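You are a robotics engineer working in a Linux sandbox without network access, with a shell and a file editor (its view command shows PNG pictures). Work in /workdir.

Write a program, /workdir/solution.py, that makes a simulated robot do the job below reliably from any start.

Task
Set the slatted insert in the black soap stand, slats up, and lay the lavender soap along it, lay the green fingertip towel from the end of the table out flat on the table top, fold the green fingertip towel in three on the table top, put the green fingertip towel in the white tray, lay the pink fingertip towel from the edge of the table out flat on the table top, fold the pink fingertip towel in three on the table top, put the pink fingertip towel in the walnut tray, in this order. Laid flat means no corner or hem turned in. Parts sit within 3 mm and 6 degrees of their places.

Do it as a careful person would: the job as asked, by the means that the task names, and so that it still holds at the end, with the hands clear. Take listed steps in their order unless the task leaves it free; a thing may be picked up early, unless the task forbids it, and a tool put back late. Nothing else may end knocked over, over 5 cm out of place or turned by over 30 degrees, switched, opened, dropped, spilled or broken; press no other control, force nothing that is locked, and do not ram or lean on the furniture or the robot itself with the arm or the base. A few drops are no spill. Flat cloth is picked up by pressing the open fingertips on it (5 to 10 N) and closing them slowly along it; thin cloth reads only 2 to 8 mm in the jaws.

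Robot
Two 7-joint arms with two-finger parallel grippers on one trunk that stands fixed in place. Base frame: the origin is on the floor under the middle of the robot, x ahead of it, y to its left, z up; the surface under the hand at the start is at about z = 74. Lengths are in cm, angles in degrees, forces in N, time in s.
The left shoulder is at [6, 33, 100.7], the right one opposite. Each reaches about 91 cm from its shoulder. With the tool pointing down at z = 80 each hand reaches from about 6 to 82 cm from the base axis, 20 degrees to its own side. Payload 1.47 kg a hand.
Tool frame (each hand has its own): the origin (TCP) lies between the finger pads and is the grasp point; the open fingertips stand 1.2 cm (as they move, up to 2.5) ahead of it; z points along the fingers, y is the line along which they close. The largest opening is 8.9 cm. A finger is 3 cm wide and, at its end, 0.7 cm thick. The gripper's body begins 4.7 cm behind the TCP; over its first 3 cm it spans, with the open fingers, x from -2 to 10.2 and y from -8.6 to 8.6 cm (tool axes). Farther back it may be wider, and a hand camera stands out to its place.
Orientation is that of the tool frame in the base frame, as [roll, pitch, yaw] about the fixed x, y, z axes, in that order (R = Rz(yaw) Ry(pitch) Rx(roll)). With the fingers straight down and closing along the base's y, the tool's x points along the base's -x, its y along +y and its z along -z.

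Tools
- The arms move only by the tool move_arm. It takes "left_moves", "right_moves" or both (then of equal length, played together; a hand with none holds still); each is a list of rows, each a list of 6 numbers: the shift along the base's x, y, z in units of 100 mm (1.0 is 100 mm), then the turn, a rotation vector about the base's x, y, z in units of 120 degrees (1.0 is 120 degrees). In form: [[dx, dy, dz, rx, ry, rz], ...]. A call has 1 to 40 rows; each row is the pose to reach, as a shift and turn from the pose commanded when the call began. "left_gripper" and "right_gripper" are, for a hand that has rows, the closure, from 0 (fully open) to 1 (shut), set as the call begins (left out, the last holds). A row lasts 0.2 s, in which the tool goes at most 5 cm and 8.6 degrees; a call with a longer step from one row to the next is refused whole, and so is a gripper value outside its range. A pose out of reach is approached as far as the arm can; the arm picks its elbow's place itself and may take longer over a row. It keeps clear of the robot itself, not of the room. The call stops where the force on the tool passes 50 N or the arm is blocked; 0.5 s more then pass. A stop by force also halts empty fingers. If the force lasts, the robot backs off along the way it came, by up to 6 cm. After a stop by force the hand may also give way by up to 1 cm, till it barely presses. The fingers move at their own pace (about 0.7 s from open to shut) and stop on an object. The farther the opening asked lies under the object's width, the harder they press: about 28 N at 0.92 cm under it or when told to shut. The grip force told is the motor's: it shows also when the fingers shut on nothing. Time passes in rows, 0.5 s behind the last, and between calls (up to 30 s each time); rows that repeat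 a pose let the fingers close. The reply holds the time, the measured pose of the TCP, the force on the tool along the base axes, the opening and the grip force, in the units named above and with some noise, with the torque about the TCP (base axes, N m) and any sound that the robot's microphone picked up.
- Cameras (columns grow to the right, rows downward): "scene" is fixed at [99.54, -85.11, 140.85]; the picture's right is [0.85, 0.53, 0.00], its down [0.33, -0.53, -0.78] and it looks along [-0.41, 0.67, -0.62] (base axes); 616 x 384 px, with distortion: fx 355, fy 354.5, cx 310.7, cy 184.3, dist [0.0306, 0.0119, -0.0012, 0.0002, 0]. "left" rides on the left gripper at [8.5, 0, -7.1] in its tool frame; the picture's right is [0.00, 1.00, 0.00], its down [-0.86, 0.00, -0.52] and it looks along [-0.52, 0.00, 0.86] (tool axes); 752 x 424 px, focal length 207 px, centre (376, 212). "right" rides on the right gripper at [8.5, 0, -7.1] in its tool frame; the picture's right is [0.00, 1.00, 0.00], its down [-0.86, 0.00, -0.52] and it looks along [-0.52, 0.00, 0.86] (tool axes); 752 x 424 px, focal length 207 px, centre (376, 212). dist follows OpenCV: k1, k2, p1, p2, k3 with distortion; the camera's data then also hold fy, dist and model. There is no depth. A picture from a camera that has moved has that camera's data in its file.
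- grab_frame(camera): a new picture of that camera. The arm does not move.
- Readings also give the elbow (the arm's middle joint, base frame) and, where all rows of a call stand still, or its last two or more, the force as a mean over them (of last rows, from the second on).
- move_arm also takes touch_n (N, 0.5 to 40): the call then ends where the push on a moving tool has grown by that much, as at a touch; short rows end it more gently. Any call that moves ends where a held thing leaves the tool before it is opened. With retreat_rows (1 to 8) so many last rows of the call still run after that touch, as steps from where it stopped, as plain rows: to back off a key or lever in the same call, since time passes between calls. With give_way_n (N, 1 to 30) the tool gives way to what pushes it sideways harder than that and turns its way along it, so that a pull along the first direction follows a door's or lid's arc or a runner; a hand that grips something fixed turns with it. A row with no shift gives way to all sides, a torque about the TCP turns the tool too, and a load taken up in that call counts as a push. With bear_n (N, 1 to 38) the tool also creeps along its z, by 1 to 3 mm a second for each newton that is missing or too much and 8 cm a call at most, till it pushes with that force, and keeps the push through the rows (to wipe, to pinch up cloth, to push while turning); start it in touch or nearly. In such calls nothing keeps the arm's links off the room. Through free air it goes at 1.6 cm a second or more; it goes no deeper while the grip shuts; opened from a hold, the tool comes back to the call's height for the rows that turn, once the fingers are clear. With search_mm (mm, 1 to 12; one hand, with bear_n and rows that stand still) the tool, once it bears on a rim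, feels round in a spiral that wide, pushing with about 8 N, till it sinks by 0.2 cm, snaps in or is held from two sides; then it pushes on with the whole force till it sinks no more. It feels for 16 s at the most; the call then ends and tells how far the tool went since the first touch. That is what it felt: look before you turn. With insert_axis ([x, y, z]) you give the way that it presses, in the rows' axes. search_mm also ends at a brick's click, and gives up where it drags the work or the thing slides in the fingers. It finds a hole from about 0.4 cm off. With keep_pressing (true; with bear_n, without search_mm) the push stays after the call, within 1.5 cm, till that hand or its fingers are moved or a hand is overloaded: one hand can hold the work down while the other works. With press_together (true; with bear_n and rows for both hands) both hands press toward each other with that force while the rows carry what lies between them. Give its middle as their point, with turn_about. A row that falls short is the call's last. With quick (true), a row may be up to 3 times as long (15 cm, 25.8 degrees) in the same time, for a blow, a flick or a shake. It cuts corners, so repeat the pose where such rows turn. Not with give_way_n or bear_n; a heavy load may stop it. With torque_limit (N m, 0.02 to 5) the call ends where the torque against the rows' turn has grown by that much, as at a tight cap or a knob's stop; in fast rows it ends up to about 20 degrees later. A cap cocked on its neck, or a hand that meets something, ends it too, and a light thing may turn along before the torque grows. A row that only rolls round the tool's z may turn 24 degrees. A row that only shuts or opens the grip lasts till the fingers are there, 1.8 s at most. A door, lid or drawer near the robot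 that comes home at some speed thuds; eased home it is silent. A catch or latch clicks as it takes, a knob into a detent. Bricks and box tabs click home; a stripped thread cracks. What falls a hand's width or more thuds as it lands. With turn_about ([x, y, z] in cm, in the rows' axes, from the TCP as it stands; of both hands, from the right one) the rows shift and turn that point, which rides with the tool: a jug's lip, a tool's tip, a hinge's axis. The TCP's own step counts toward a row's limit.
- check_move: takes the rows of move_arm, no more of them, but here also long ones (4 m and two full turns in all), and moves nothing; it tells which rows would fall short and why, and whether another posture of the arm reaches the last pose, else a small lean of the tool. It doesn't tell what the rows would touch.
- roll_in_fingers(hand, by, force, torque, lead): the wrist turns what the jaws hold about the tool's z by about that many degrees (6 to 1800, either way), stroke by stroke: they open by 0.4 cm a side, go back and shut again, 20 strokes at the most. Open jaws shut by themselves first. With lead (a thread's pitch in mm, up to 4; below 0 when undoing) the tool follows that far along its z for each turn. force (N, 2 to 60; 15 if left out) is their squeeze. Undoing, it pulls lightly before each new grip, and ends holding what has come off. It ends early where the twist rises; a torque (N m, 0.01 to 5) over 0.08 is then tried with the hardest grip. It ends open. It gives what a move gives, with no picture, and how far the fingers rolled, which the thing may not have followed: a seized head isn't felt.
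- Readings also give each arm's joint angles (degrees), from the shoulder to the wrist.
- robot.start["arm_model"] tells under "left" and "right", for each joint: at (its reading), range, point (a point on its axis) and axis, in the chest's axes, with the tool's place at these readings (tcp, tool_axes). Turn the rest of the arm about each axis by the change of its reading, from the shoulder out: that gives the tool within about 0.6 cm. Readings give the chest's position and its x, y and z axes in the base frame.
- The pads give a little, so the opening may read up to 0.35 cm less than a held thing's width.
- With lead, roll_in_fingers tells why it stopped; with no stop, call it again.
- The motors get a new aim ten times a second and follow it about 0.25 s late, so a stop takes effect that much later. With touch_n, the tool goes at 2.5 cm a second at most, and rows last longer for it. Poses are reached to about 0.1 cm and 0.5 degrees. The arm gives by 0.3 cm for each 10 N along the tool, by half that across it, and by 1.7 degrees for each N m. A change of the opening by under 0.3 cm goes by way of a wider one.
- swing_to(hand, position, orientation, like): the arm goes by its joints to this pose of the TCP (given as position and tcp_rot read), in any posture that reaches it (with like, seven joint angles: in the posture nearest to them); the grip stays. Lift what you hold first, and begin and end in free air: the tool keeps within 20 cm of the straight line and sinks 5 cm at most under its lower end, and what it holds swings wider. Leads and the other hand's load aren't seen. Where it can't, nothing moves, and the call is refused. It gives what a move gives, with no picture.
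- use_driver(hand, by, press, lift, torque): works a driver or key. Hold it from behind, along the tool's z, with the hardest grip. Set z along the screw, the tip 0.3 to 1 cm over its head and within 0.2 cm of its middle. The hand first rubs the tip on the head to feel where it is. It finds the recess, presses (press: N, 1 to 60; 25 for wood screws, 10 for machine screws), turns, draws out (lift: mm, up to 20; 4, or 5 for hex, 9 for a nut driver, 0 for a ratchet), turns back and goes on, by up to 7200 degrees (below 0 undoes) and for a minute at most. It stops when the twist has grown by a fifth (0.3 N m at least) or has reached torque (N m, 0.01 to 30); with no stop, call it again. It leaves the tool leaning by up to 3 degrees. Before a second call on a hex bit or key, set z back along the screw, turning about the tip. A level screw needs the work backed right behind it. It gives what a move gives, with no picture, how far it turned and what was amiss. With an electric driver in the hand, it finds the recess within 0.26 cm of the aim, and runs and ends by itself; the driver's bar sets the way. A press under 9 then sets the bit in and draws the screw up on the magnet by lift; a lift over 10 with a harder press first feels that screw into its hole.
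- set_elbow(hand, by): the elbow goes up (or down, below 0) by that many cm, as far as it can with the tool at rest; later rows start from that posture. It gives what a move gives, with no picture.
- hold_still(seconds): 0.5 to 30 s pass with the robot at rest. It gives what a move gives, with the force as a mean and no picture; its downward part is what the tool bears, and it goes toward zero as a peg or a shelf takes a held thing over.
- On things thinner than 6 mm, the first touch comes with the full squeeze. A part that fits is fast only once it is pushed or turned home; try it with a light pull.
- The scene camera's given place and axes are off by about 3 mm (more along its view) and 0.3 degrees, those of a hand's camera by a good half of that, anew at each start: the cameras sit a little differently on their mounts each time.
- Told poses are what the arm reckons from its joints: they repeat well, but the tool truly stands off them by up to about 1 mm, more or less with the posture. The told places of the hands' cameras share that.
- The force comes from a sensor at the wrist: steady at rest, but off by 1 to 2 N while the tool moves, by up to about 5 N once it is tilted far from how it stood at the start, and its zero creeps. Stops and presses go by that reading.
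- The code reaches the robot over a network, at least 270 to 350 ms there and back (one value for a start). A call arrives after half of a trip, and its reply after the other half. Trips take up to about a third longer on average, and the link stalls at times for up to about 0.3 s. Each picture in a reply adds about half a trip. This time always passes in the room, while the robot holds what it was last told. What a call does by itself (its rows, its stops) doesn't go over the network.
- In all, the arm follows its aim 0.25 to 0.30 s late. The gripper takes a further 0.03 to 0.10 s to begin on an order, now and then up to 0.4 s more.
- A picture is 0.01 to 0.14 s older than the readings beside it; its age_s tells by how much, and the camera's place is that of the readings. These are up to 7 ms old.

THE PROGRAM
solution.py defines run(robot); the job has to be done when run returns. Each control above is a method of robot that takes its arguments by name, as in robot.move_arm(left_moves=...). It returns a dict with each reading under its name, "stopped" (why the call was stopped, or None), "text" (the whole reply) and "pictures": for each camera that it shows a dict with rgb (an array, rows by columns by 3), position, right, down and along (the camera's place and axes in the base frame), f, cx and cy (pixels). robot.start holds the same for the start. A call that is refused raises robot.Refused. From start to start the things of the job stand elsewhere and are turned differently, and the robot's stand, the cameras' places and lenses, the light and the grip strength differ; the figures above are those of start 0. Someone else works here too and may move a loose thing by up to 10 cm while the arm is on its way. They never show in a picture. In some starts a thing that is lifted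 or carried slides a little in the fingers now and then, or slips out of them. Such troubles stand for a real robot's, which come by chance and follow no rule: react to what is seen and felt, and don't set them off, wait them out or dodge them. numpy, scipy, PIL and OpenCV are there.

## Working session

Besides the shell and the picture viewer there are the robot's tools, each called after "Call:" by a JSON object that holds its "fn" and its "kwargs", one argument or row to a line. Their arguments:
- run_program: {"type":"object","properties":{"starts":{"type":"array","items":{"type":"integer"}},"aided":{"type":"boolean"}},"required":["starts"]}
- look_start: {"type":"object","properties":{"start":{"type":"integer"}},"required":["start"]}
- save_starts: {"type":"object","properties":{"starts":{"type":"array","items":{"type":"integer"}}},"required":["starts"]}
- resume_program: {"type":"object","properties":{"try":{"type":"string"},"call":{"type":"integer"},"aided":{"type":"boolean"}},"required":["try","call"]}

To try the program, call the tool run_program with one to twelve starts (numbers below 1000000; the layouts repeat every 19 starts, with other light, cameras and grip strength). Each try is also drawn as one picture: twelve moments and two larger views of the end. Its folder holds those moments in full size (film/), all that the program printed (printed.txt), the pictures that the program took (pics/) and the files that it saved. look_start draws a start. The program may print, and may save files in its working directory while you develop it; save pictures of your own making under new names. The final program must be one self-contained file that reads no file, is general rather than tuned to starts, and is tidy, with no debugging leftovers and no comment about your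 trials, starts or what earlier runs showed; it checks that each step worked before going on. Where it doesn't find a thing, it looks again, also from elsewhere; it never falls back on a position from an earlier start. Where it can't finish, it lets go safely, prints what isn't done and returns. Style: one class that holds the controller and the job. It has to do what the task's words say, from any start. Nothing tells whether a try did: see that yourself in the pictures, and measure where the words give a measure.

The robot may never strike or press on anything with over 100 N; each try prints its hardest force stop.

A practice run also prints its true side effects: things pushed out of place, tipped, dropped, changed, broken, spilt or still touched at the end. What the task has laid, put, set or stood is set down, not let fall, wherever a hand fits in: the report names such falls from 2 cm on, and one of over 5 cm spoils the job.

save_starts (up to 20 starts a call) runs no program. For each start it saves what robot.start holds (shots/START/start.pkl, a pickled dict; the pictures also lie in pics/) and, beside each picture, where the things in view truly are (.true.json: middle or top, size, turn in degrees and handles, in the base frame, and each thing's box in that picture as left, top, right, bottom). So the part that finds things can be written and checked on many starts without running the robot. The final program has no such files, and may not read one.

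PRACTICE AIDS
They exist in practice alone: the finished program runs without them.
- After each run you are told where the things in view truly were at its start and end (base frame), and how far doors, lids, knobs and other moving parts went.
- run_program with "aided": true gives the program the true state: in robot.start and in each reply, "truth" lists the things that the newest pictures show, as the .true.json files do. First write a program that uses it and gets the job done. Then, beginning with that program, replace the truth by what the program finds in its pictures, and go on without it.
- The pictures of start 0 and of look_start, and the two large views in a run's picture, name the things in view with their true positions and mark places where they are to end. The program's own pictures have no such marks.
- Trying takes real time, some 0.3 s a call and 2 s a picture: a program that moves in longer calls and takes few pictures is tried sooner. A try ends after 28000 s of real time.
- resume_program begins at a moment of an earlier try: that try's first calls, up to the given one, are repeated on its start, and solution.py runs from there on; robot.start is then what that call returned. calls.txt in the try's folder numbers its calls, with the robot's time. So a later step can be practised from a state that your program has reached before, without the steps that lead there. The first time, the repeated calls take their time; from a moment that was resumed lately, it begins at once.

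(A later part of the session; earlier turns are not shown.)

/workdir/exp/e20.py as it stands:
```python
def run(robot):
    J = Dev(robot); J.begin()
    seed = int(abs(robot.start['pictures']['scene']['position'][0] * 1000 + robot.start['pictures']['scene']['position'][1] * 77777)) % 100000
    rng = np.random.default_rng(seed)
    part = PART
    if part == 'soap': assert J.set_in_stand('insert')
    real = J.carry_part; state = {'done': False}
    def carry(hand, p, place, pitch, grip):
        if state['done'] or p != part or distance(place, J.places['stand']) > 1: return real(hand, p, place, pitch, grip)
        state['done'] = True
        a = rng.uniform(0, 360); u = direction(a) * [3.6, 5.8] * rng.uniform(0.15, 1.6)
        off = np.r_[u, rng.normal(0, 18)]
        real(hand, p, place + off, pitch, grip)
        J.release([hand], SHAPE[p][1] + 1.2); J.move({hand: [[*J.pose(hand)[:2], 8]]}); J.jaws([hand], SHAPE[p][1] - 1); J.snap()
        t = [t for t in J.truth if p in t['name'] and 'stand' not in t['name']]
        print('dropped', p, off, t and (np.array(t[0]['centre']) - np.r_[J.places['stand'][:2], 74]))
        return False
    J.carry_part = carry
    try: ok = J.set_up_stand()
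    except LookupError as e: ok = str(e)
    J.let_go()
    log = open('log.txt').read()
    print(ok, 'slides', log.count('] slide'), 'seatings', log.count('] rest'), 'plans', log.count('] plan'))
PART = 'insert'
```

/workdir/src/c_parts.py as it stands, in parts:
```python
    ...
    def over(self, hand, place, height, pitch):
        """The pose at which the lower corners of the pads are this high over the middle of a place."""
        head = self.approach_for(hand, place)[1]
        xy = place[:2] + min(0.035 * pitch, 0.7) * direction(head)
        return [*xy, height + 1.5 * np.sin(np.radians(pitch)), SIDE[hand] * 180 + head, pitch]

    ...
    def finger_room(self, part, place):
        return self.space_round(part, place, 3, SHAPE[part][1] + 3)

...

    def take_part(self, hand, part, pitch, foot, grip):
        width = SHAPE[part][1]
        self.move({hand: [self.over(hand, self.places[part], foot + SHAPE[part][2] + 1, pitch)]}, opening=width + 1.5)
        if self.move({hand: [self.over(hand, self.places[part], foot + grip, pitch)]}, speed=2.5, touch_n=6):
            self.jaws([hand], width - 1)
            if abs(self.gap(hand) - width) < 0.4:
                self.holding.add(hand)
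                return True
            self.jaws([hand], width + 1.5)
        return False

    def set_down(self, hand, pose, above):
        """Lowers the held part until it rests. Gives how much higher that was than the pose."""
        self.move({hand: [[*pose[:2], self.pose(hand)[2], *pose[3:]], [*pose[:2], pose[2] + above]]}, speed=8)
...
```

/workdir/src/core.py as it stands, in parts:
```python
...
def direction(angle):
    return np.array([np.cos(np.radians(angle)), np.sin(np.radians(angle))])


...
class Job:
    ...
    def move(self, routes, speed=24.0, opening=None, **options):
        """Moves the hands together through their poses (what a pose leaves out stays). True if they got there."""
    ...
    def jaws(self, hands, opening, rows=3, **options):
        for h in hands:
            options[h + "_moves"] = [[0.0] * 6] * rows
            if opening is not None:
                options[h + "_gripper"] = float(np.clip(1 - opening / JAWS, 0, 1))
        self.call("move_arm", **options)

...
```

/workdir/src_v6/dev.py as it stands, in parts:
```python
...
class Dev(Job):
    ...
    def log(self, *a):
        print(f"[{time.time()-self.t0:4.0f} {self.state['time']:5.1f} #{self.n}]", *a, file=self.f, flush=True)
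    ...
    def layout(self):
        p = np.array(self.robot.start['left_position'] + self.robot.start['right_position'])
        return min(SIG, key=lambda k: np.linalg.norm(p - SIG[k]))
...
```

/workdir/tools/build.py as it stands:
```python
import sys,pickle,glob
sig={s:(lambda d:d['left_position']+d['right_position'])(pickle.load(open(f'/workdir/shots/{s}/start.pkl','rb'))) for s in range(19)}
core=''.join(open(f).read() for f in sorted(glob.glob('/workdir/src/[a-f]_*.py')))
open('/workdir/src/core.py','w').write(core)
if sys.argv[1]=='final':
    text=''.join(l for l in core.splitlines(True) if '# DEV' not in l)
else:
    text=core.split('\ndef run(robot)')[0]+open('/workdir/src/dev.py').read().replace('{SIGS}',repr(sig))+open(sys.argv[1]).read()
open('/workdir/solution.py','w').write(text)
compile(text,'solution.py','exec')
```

Call:
{"fn": "run_program", "kwargs": {
  "starts": [0,2,3,4,5,6,11,12,14,15],
  "aided": true
}}

```text
start 0: the program ran to its end; ended at 275 s after 132 calls; force stops 0; side effects: none; picture: runs/052_start0/film.png
truly, at the start (base frame, cm): slatted insert middle [81.0, 1.1, 74.8], turned 19.0 degrees; lavender soap middle [64.5, -19.9, 75.1], turned -33.0 degrees; fingertip towel middle [63.7, 25.4, 76.5], its own corners [[68.5, 24.6, 74.3], [63.5, 16.5, 74.3], [56.8, 17.4, 74.3], [71.7, 29.7, 74.3]], 23% lying open; table top top [70.0, -30.5, 74.0], turned -90.0 degrees; tray white top [54.7, -52.9, 74.6], turned -2.0 degrees; fingertip towel middle [40.0, 23.2, 76.0], its own corners [[43.3, 30.8, 74.3], [49.0, 22.9, 74.3], [28.0, 18.2, 74.3], [41.1, 28.5, 76.7]], 34% lying open; tray walnut top [48.0, -33.2, 74.6], turned 2.0 degrees; walnut tray middle [48.0, -33.2, 75.3], turned 2.0 degrees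; soap stand middle [67.0, -8.5, 74.9], turned -90.0 degrees; white tray middle [54.7, -52.9, 75.3], turned -2.0 degrees
truly, at the end (base frame, cm): slatted insert middle [67.0, -8.4, 75.8], turned 90.0 degrees; lavender soap middle [67.1, -8.4, 77.8], turned -90.0 degrees; fingertip towel middle [63.7, 25.4, 76.5], its own corners [[68.5, 24.6, 74.3], [63.5, 16.5, 74.3], [56.8, 17.4, 74.3], [71.7, 29.7, 74.3]], 23% lying open; table top top [70.0, -30.5, 74.0], turned -90.0 degrees; tray white top [54.7, -52.9, 74.6], turned -2.0 degrees; fingertip towel middle [40.0, 23.2, 76.0], its own corners [[43.3, 30.8, 74.3], [49.0, 22.9, 74.3], [28.0, 18.2, 74.3], [41.1, 28.5, 76.7]], 34% lying open; tray walnut top [48.0, -33.2, 74.6], turned 2.0 degrees; walnut tray middle [48.0, -33.2, 75.3], turned 2.0 degrees; soap stand middle [67.0, -8.5, 74.9], turned -90.0 degrees; white tray middle [54.7, -52.9, 75.3], turned -2.0 degrees
dropped soap [-4.11 -5.43 10.61] [-7.45 -5.98  2.1 ]
True slides 2 seatings 2 plans 17

start 2: the program ran to its end; ended at 164 s after 75 calls; force stops 0; side effects: none; picture: runs/052_start2/film.png
truly, at the start (base frame, cm): slatted insert middle [55.8, 15.3, 74.8], turned 2.0 degrees; lavender soap middle [61.6, -9.9, 75.1], turned 27.0 degrees; fingertip towel middle [63.7, 35.3, 76.6], its own corners [[68.6, 34.6, 74.3], [63.5, 26.5, 74.3], [57.0, 27.3, 74.3], [71.7, 39.7, 74.3]], 23% lying open; table top top [70.0, -20.5, 74.0], turned -90.0 degrees; tray white top [51.9, -42.3, 74.6], turned -2.0 degrees; fingertip towel middle [45.8, 35.6, 75.8], its own corners [[48.6, 43.1, 74.3], [54.6, 33.4, 74.2], [33.9, 33.1, 74.3], [46.8, 40.4, 77.2]], 37% lying open; tray walnut top [50.4, -24.0, 74.6], turned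 -5.0 degrees; walnut tray middle [50.4, -24.0, 75.3], turned -5.0 degrees; soap stand middle [67.0, 1.5, 74.9], turned -90.0 degrees; white tray middle [51.9, -42.3, 75.3], turned -2.0 degrees
truly, at the end (base frame, cm): slatted insert middle [67.0, 1.6, 75.8], turned -90.0 degrees; lavender soap middle [66.9, 1.7, 77.8], turned 90.0 degrees; fingertip towel middle [63.7, 35.3, 76.6], its own corners [[68.6, 34.6, 74.3], [63.5, 26.5, 74.3], [57.0, 27.3, 74.3], [71.7, 39.7, 74.3]], 23% lying open; table top top [70.0, -20.5, 74.0], turned -90.0 degrees; tray white top [51.9, -42.3, 74.6], turned -2.0 degrees; fingertip towel middle [45.8, 35.6, 75.8], its own corners [[48.6, 43.1, 74.3], [54.6, 33.4, 74.2], [33.9, 33.1, 74.3], [46.8, 40.4, 77.2]], 37% lying open; tray walnut top [50.4, -24.0, 74.6], turned -5.0 degrees; walnut tray middle [50.4, -24.0, 75.3], turned -5.0 degrees; white tray middle [51.9, -42.3, 75.3], turned -2.0 degrees; soap stand middle [67.0, 1.5, 74.9], turned -90.0 degrees
dropped soap [ 0.14  1.44 21.55] [-0.34  1.45  3.8 ]
True slides 0 seatings 3 plans 8

start 3: the program ran to its end; ended at 168 s after 78 calls; force stops 0; side effects: none; picture: runs/052_start3/film.png
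truly, at the start (base frame, cm): slatted insert middle [79.4, 11.5, 74.8], turned 10.0 degrees; lavender soap middle [70.8, -9.5, 75.1], turned 151.0 degrees; fingertip towel middle [58.7, 30.4, 76.5], its own corners [[63.5, 29.6, 74.3], [58.5, 21.5, 74.3], [51.8, 22.4, 74.3], [66.7, 34.7, 74.3]], 23% lying open; table top top [65.0, -25.5, 74.0], turned -90.0 degrees; tray white top [49.1, -48.5, 74.6], turned -5.0 degrees; fingertip towel middle [35.0, 28.2, 76.0], its own corners [[38.3, 35.8, 74.3], [44.0, 27.9, 74.3], [23.0, 23.2, 74.3], [36.1, 33.5, 76.7]], 34% lying open; tray walnut top [44.9, -28.6, 74.6], turned 1.0 degrees; soap stand middle [62.0, -3.5, 74.9], turned -90.0 degrees; walnut tray middle [44.9, -28.6, 75.3], turned 1.0 degrees
truly, at the end (base frame, cm): slatted insert middle [62.1, -3.4, 75.8], turned 91.0 degrees; lavender soap middle [62.1, -3.5, 77.8], turned -89.0 degrees; fingertip towel middle [58.7, 30.4, 76.5], its own corners [[63.5, 29.6, 74.3], [58.5, 21.5, 74.3], [51.8, 22.4, 74.3], [66.7, 34.7, 74.3]], 23% lying open; table top top [65.0, -25.5, 74.0], turned -90.0 degrees; tray white top [49.1, -48.5, 74.6], turned -5.0 degrees; fingertip towel middle [35.0, 28.2, 76.0], its own corners [[38.3, 35.8, 74.3], [44.0, 27.9, 74.3], [23.0, 23.2, 74.3], [36.1, 33.5, 76.7]], 34% lying open; tray walnut top [44.9, -28.6, 74.6], turned 1.0 degrees; walnut tray middle [44.9, -28.6, 75.3], turned 1.0 degrees; soap stand middle [62.0, -3.5, 74.9], turned -90.0 degrees; white tray middle [49.1, -48.5, 75.3], turned -5.0 degrees
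dropped soap [-4.87  1.33 28.26] [-6.03  0.06  1.1 ]
True slides 1 seatings 2 plans 8

start 4: the program ran to its end; ended at 141 s after 69 calls; force stops 0; side effects: none; picture: runs/052_start4/film.png
truly, at the start (base frame, cm): slatted insert middle [50.8, 7.8, 74.8], turned 95.0 degrees; lavender soap middle [73.0, -6.9, 75.1], turned 41.0 degrees; fingertip towel middle [58.7, 30.4, 76.5], its own corners [[63.5, 29.6, 74.3], [58.5, 21.5, 74.3], [51.8, 22.4, 74.3], [66.7, 34.7, 74.3]], 23% lying open; table top top [65.0, -25.5, 74.0], turned -90.0 degrees; tray white top [44.0, -47.4, 74.6], turned 5.0 degrees; fingertip towel middle [35.0, 28.2, 76.0], its own corners [[38.3, 35.8, 74.3], [44.0, 27.9, 74.3], [23.0, 23.2, 74.3], [36.1, 33.5, 76.7]], 34% lying open; tray walnut top [42.4, -28.3, 74.6], turned 3.0 degrees; walnut tray middle [42.4, -28.3, 75.3], turned 3.0 degrees; soap stand middle [62.0, -3.5, 74.9], turned -90.0 degrees; white tray middle [44.0, -47.4, 75.3], turned 5.0 degrees
truly, at the end (base frame, cm): slatted insert middle [62.1, -3.4, 75.8], turned 90.0 degrees; lavender soap middle [62.0, -3.5, 77.8], turned -90.0 degrees; fingertip towel middle [58.7, 30.4, 76.5], its own corners [[63.5, 29.6, 74.3], [58.5, 21.5, 74.3], [51.8, 22.4, 74.3], [66.7, 34.7, 74.3]], 23% lying open; table top top [65.0, -25.5, 74.0], turned -90.0 degrees; tray white top [44.0, -47.4, 74.6], turned 5.0 degrees; fingertip towel middle [35.0, 28.2, 76.0], its own corners [[38.3, 35.8, 74.3], [44.0, 27.9, 74.3], [23.0, 23.2, 74.3], [36.1, 33.5, 76.7]], 34% lying open; tray walnut top [42.4, -28.3, 74.6], turned 3.0 degrees; walnut tray middle [42.4, -28.3, 75.3], turned 3.0 degrees; white tray middle [44.0, -47.4, 75.3], turned 5.0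 degrees; soap stand middle [62.0, -3.5, 74.9], turned -90.0 degrees
dropped soap [ 2.18 -4.76 13.  ] [ 3.77 -8.49  2.1 ]
True slides 0 seatings 3 plans 8

start 5: the program ran to its end; ended at 772 s after 414 calls; force stops 0; side effects: none; picture: runs/052_start5/film.png
truly, at the start (base frame, cm): slatted insert middle [61.6, 18.2, 74.8], turned -45.0 degrees; lavender soap middle [76.0, 10.2, 75.1], turned 77.0 degrees; fingertip towel middle [63.7, 35.3, 76.5], its own corners [[68.6, 34.5, 74.3], [63.5, 26.4, 74.3], [56.8, 27.4, 74.3], [71.7, 39.6, 74.3]], 23% lying open; table top top [70.0, -20.5, 74.0], turned -90.0 degrees; tray white top [52.7, -42.6, 74.6], turned 3.0 degrees; fingertip towel middle [40.0, 33.2, 76.0], its own corners [[43.3, 40.8, 74.3], [49.0, 32.9, 74.3], [28.0, 28.2, 74.3], [41.1, 38.4, 76.7]], 34% lying open; tray walnut top [50.4, -22.9, 74.6], turned 7.0 degrees; walnut tray middle [50.4, -22.9, 75.3], turned 7.0 degrees; soap stand middle [67.0, 1.5, 74.9], turned -90.0 degrees
truly, at the end (base frame, cm): slatted insert middle [67.0, 1.5, 75.8], turned -90.0 degrees; lavender soap middle [37.2, 19.6, 76.1], turned 110.0 degrees; fingertip towel middle [63.7, 35.3, 76.5], its own corners [[68.6, 34.5, 74.3], [63.5, 26.4, 74.3], [56.8, 27.4, 74.3], [71.7, 39.6, 74.3]], 23% lying open; table top top [70.0, -20.5, 74.0], turned -90.0 degrees; tray white top [52.7, -42.6, 74.6], turned 3.0 degrees; fingertip towel middle [40.0, 33.2, 76.0], its own corners [[43.3, 40.8, 74.3], [49.0, 32.9, 74.3], [28.0, 28.2, 74.3], [41.1, 38.4, 76.7]], 34% lying open; tray walnut top [50.4, -22.9, 74.6], turned 7.0 degrees; walnut tray middle [50.4, -22.9, 75.3], turned 7.0 degrees; white tray middle [52.7, -42.6, 75.3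], turned 3.0 degrees; soap stand middle [67.0, 1.5, 74.9], turned -90.0 degrees
dropped soap [ 2.83 -2.58  4.04] [ 6.66 -2.42  2.1 ]
False slides 9 seatings 1 plans 47

start 6: the program ran to its end; ended at 164 s after 78 calls; force stops 0; side effects: none; picture: runs/052_start6/film.png
truly, at the start (base frame, cm): slatted insert middle [58.6, 11.9, 74.8], turned -173.0 degrees; lavender soap middle [60.3, -15.9, 75.1], turned 179.0 degrees; fingertip towel middle [58.7, 30.4, 76.5], its own corners [[63.5, 29.6, 74.3], [58.5, 21.5, 74.3], [51.8, 22.4, 74.3], [66.7, 34.7, 74.3]], 23% lying open; table top top [65.0, -25.5, 74.0], turned -90.0 degrees; tray white top [47.8, -47.3, 74.6], turned 1.0 degrees; fingertip towel middle [40.1, 32.0, 75.9], its own corners [[41.8, 39.4, 74.3], [49.5, 31.0, 74.3], [27.6, 28.3, 74.3], [40.6, 37.1, 77.5]], 35% lying open; tray walnut top [44.8, -29.6, 74.6], turned -2.0 degrees; white tray middle [47.8, -47.3, 75.3], turned 1.0 degrees; blue pyjama top middle [62.4, -79.9, 76.9], its own corners (two of the hem, then the upper outer ends) [[67.2, -81.9, 74.2], [60.7, -81.4, 74.1], [53.9, -82.0, 74.1], [68.9, -76.2, 74.1]], the middle of its top edge [56.9, -78.5, 76.2], 20% lying open; walnut tray middle [44.8, -29.6, 75.3], turned -2.0 degrees
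truly, at the end (base frame, cm): slatted insert middle [62.0, -3.6, 75.8], turned 90.0 degrees; lavender soap middle [62.0, -3.5, 77.8], turned -90.0 degrees; fingertip towel middle [58.7, 30.4, 76.5], its own corners [[63.5, 29.6, 74.3], [58.5, 21.5, 74.3], [51.8, 22.4, 74.3], [66.7, 34.7, 74.3]], 23% lying open; table top top [65.0, -25.5, 74.0], turned -90.0 degrees; tray white top [47.8, -47.3, 74.6], turned 1.0 degrees; fingertip towel middle [40.1, 32.0, 75.9], its own corners [[41.8, 39.4, 74.3], [49.5, 31.0, 74.3], [27.6, 28.3, 74.3], [40.6, 37.1, 77.5]], 35% lying open; tray walnut top [44.8, -29.6, 74.6], turned -2.0 degrees; walnut tray middle [44.8, -29.6, 75.3], turned -2.0 degrees; white tray middle [47.8, -47.3, 75.3], turned 1.0 degrees; soap stand middle [62.0, -3.5, 74.9], turned -90.0 degrees
dropped soap [-1.2   1.43 31.74] [-1.29  1.44  3.8 ]
True slides 0 seatings 2 plans 9

start 11: the program ran to its end; ended at 174 s after 88 calls; force stops 0; side effects: none; picture: runs/052_start11/film.png
truly, at the start (base frame, cm): slatted insert middle [52.8, 18.9, 74.8], turned 79.0 degrees; lavender soap middle [52.6, -2.9, 75.1], turned -159.0 degrees; fingertip towel middle [58.7, 40.4, 76.5], its own corners [[63.5, 39.6, 74.3], [58.5, 31.5, 74.3], [51.8, 32.4, 74.3], [66.7, 44.7, 74.3]], 23% lying open; table top top [65.0, -15.5, 74.0], turned -90.0 degrees; tray white top [48.6, -38.6, 74.6], turned -2.0 degrees; fingertip towel middle [35.0, 38.2, 76.0], its own corners [[38.3, 45.8, 74.3], [44.0, 37.9, 74.3], [23.0, 33.2, 74.3], [36.1, 43.5, 76.7]], 34% lying open; tray walnut top [45.7, -18.3, 74.6], turned 2.0 degrees; walnut tray middle [45.7, -18.3, 75.3], turned 2.0 degrees; soap stand middle [62.0, 6.5, 74.9], turned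 -90.0 degrees
truly, at the end (base frame, cm): slatted insert middle [62.0, 6.7, 75.8], turned 91.0 degrees; lavender soap middle [62.0, 6.6, 77.8], turned -90.0 degrees; fingertip towel middle [58.7, 40.4, 76.5], its own corners [[63.5, 39.6, 74.3], [58.5, 31.5, 74.3], [51.8, 32.4, 74.3], [66.7, 44.7, 74.3]], 23% lying open; table top top [65.0, -15.5, 74.0], turned -90.0 degrees; tray white top [48.6, -38.6, 74.6], turned -2.0 degrees; fingertip towel middle [35.0, 38.2, 76.0], its own corners [[38.3, 45.8, 74.3], [44.0, 37.9, 74.3], [23.0, 33.2, 74.3], [36.1, 43.5, 76.7]], 34% lying open; tray walnut top [45.7, -18.3, 74.6], turned 2.0 degrees; walnut tray middle [45.7, -18.3, 75.3], turned 2.0 degrees; white tray middle [48.6, -38.6, 75.3], turned -2.0 degrees; soap stand middle [62.0, 6.5, 74.9], turned -90.0 degrees
dropped soap [-0.11 -8.14 22.09] [  0.15 -10.75   1.1 ]
True slides 0 seatings 3 plans 10

start 12: the program ran to its end; ended at 238 s after 116 calls; force stops 0; side effects: none; picture: runs/052_start12/film.png
truly, at the start (base frame, cm): slatted insert middle [51.0, 7.0, 74.8], turned 7.0 degrees; lavender soap middle [53.0, -10.3, 75.1], turned -43.0 degrees; fingertip towel middle [58.7, 30.4, 76.5], its own corners [[63.5, 29.6, 74.3], [58.5, 21.5, 74.3], [51.8, 22.4, 74.3], [66.7, 34.7, 74.3]], 23% lying open; table top top [65.0, -25.5, 74.0], turned -90.0 degrees; tray white top [41.5, -48.8, 74.6], turned -1.0 degrees; fingertip towel middle [35.0, 28.2, 76.0], its own corners [[38.3, 35.8, 74.3], [44.0, 27.9, 74.3], [23.0, 23.2, 74.3], [36.1, 33.5, 76.7]], 34% lying open; tray walnut top [44.6, -27.6, 74.6], turned 9.0 degrees; soap stand middle [62.0, -3.5, 74.9], turned -90.0 degrees; walnut tray middle [44.6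, -27.6, 75.3], turned 9.0 degrees
truly, at the end (base frame, cm): slatted insert middle [62.1, -3.5, 75.8], turned -90.0 degrees; lavender soap middle [62.0, -3.6, 77.8], turned 90.0 degrees; fingertip towel middle [58.7, 30.4, 76.5], its own corners [[63.5, 29.6, 74.3], [58.5, 21.5, 74.3], [51.8, 22.4, 74.3], [66.7, 34.7, 74.3]], 23% lying open; table top top [65.0, -25.5, 74.0], turned -90.0 degrees; tray white top [41.5, -48.8, 74.6], turned -1.0 degrees; fingertip towel middle [35.0, 28.2, 76.0], its own corners [[38.3, 35.8, 74.3], [44.0, 27.9, 74.3], [23.0, 23.2, 74.3], [36.1, 33.5, 76.7]], 34% lying open; tray walnut top [44.6, -27.6, 74.6], turned 9.0 degrees; walnut tray middle [44.6, -27.6, 75.3], turned 9.0 degrees; soap stand middle [62.0, -3.5, 74.9], turned -90.0 degrees; white tray middle [41.5, -48.8, 75.3], turned -1.0 degrees
dropped soap [-1.54  5.8  16.27] [-2.31  7.99  2.4 ]
True slides 0 seatings 5 plans 13

start 14: the program ran to its end; ended at 162 s after 78 calls; force stops 0; side effects: none; picture: runs/052_start14/film.png
truly, at the start (base frame, cm): slatted insert middle [67.2, 23.1, 74.8], turned -61.0 degrees; lavender soap middle [71.4, -10.4, 75.1], turned 173.0 degrees; fingertip towel middle [63.7, 40.4, 76.5], its own corners [[68.5, 39.6, 74.3], [63.5, 31.5, 74.3], [56.8, 32.4, 74.3], [71.7, 44.7, 74.3]], 23% lying open; table top top [70.0, -15.5, 74.0], turned -90.0 degrees; tray white top [51.9, -36.3, 74.6], turned -9.0 degrees; fingertip towel middle [40.0, 38.2, 76.0], its own corners [[43.3, 45.8, 74.3], [49.0, 37.9, 74.3], [28.0, 33.2, 74.3], [41.1, 43.5, 76.7]], 34% lying open; tray walnut top [47.8, -16.2, 74.6], turned -5.0 degrees; walnut tray middle [47.8, -16.2, 75.3], turned -5.0 degrees;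 soap stand middle [67.0, 6.5, 74.9], turned -90.0 degrees; white tray middle [51.9, -36.3, 75.3], turned -9.0 degrees
truly, at the end (base frame, cm): slatted insert middle [66.9, 6.5, 75.8], turned -90.0 degrees; lavender soap middle [67.0, 6.5, 77.8], turned -90.0 degrees; fingertip towel middle [63.7, 40.4, 76.5], its own corners [[68.5, 39.6, 74.3], [63.5, 31.5, 74.3], [56.8, 32.4, 74.3], [71.7, 44.7, 74.3]], 23% lying open; table top top [70.0, -15.5, 74.0], turned -90.0 degrees; tray white top [51.9, -36.3, 74.6], turned -9.0 degrees; fingertip towel middle [40.0, 38.2, 76.0], its own corners [[43.3, 45.8, 74.3], [49.0, 37.9, 74.3], [28.0, 33.2, 74.3], [41.1, 43.5, 76.7]], 34% lying open; tray walnut top [47.8, -16.2, 74.6], turned -5.0 degrees; walnut tray middle [47.8, -16.2, 75.3], turned -5.0 degrees; white tray middle [51.9, -36.3, 75.3], turned -9.0 degrees; soap stand middle [67.0, 6.5, 74.9], turned -90.0 degrees
dropped soap [ -0.53   0.69 -10.86] [-0.62  0.78  3.8 ]
True slides 0 seatings 2 plans 9

start 15: the program ran to its end; ended at 221 s after 106 calls; force stops 0; side effects: none; picture: runs/052_start15/film.png
truly, at the start (base frame, cm): slatted insert middle [63.4, 13.5, 74.8], turned -68.0 degrees; lavender soap middle [68.7, -17.7, 75.1], turned 124.0 degrees; fingertip towel middle [58.7, 30.3, 76.5], its own corners [[63.6, 29.6, 74.3], [58.5, 21.5, 74.3], [52.2, 22.2, 74.3], [66.7, 34.7, 74.3]], 23% lying open; table top top [65.0, -25.5, 74.0], turned -90.0 degrees; tray white top [47.1, -48.4, 74.6], turned -7.0 degrees; fingertip towel middle [39.6, 26.9, 75.9], its own corners [[41.7, 34.3, 74.3], [49.5, 26.9, 74.3], [27.8, 21.8, 74.3], [39.1, 32.7, 77.1]], 39% lying open; tray walnut top [42.8, -26.1, 74.6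], turned 10.0 degrees; white tray middle [47.1, -48.4, 75.3], turned -7.0 degrees; blue pyjama top middle [62.4, -79.9, 76.9], its own corners (two of the hem, then the upper outer ends) [[67.2, -81.9, 74.2], [60.7, -81.4, 74.1], [53.9, -82.0, 74.1], [68.9, -76.2, 74.1]], the middle of its top edge [56.9, -78.5, 76.2], 20% lying open
truly, at the end (base frame, cm): slatted insert middle [62.0, -3.4, 75.8], turned -90.0 degrees; lavender soap middle [62.0, -3.4, 77.8], turned 90.0 degrees; fingertip towel middle [58.7, 30.3, 76.5], its own corners [[63.6, 29.6, 74.3], [58.5, 21.5, 74.3], [52.2, 22.2, 74.3], [66.7, 34.7, 74.3]], 23% lying open; table top top [65.0, -25.5, 74.0], turned -90.0 degrees; tray white top [47.1, -48.4, 74.6], turned -7.0 degrees; fingertip towel middle [39.6, 26.9, 75.9], its own corners [[41.7, 34.3, 74.3], [49.5, 26.9, 74.3], [27.8, 21.8, 74.3], [39.1, 32.7, 77.1]], 39% lying open; tray walnut top [42.8, -26.1, 74.6], turned 10.0 degrees; walnut tray middle [42.8, -26.1, 75.3], turned 10.0 degrees; soap stand middle [62.0, -3.5, 74.9], turned -90.0 degrees; white tray middle [47.1, -48.4, 75.3], turned -7.0 degrees
dropped soap [ -1.54  -8.52 -26.3 ] [-1.77 -9.59  2.  ]
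True slides 0 seatings 4 plans 12
```

```bash
cd /workdir && python3 - <<'EOF'
p='src/c_parts.py'
s=open(p).read()
s=s.replace('''    def take_part(self, hand, part, pitch, foot, grip):
''','''    def lay_soap_down(self, hand, pitch):
        """Sweeps the fingers sideways just over the height of the flat soap, in case it has landed on its edge."""
        place = self.places["soap"]
        aside = np.r_[4.5 * direction(place[2] + 90), 0]
        end = max(place + aside, place - aside, key=lambda spot: self.finger_room("soap", spot))
        self.log("sweep", end - place)  # DEV
        self.move({hand: [self.over(hand, spot, 2.8, pitch) for spot in (place, end)]}, speed=2.5, touch_n=6)

    def take_part(self, hand, part, pitch, foot, grip):
''')
s=s.replace('''            self.jaws([hand], width + 1.5)
        return False
''','''            self.jaws([hand], width + 1.5)
            if part == "soap" and foot == 0:
                self.lay_soap_down(hand, pitch)
        return False
''')
open(p,'w').write(s)
p='exp/e20.py'
s=open(p).read()
s=s.replace("'plans', log.count('] plan'))","'plans', log.count('] plan'), 'sweeps', log.count('] sweep'))")
s=s.replace("part = PART","part = 'soap' if J.layout() in (0, 4, 5, 15, 12) else 'insert'")
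open('exp/e22.py','w').write(s)
EOF
grep "\] plan\|\] close\|\] rough\|take_part\|\] slide" runs/052_start5/log.txt | sed -n 12,40p | cut -c1-150; python3 tools/build.py exp/e22.py
```

```text
[  64  47.0 #22] plan soap left inf False
[  64  47.0 #22] slide soap [-4.67  5.22  0.  ] 2.2092435338471708 5.565580364443368
[  75  65.4 #29] close soap 1.39 [71.55 15.17 77.07] [71.33 15.22 75.  ]
[  75  65.4 #29] rough soap 0.96 [71.58 15.22 75.  ]
[  75  65.4 #29] plan soap left 0 True
[  77  67.7 #31] close stand 1.26 [ 66.94   1.45 -90.06] [ 66.93   1.48 -90.06]
[  82  72.3 #33] close soap 1.41 [71.53 15.09 76.89] [71.56 15.16 76.89]
[  82  72.3 #33] rough soap 0.97 [71.56 15.16 75.  ]
[  83  74.1 #34] mv take_part<set_in_stand 2 L[71.6, 15.1, 3.1] F[0.4, 0.2, 0.1] g5.75 
[  84  76.1 #35] mv take_part<set_in_stand 6 L[71.5, 15.1, 0.5] F[0.2, 0.0, 0.3] g5.75 
[  86  78.7 #36] mv take_part<set_in_stand 3 L[71.5, 15.1, 0.5] F[-0.6, 0.3, 2.1] g4.2 
[  93  90.0 #43] plan soap right 6 True
[  96  94.0 #45] close stand 1.13 [ 66.96   1.39 -89.88] [ 66.94   1.42 -90.06]
[ 101  98.2 #47] close soap 0.87 [ 70.34  -0.56 -88.14] [ 69.81  -1.27 -90.03]
[ 101  98.2 #47] rough soap 0.63 [74.06 -2.02 80.  ]
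[ 101  98.2 #47] plan soap right 30 False
[ 103 100.6 #49] close soap 0.83 [72.83 -0.9  96.06] [73.32 -2.37 92.42]
[ 103 100.6 #49] rough soap 0.56 [ 73.57  -1.37 -65.  ]
[ 103 100.6 #49] plan soap left 22 False
[ 106 105.0 #51] close soap 0.92 [72.67 -0.27 95.75] [72.83 -0.9  96.06]
[ 106 105.0 #51] rough soap 0.58 [ 73.58  -0.65 -65.  ]
[ 106 105.0 #51] slide soap [3.13 6.26 0.  ] -1.573285489666957 1.5742060296475895
[ 114 117.9 #58] close soap 0.75 [75.78  4.98 94.49] [75.79  5.99 95.75]
[ 114 117.9 #58] rough soap 0.58 [ 76.54   5.24 -65.  ]
[ 114 117.9 #58] plan soap left 32 False
[ 116 119.8 #60] close soap 0.76 [75.77  4.93 94.49] [75.78  4.98 94.49]
[ 116 119.8 #60] rough soap 0.57 [ 76.53   5.23 -65.  ]
[ 117 121.6 #61] mv take_part<set_in_stand 2 L[75.8, 4.2, 4.1] F[-0.5, -0.1, -0.1] g5.67 
[ 118 123.8 #62] mv take_part<set_in_stand 7 L[75.8, 4.2, 1.0] F[0.0, -0.3, -0.1] g5.67 
```

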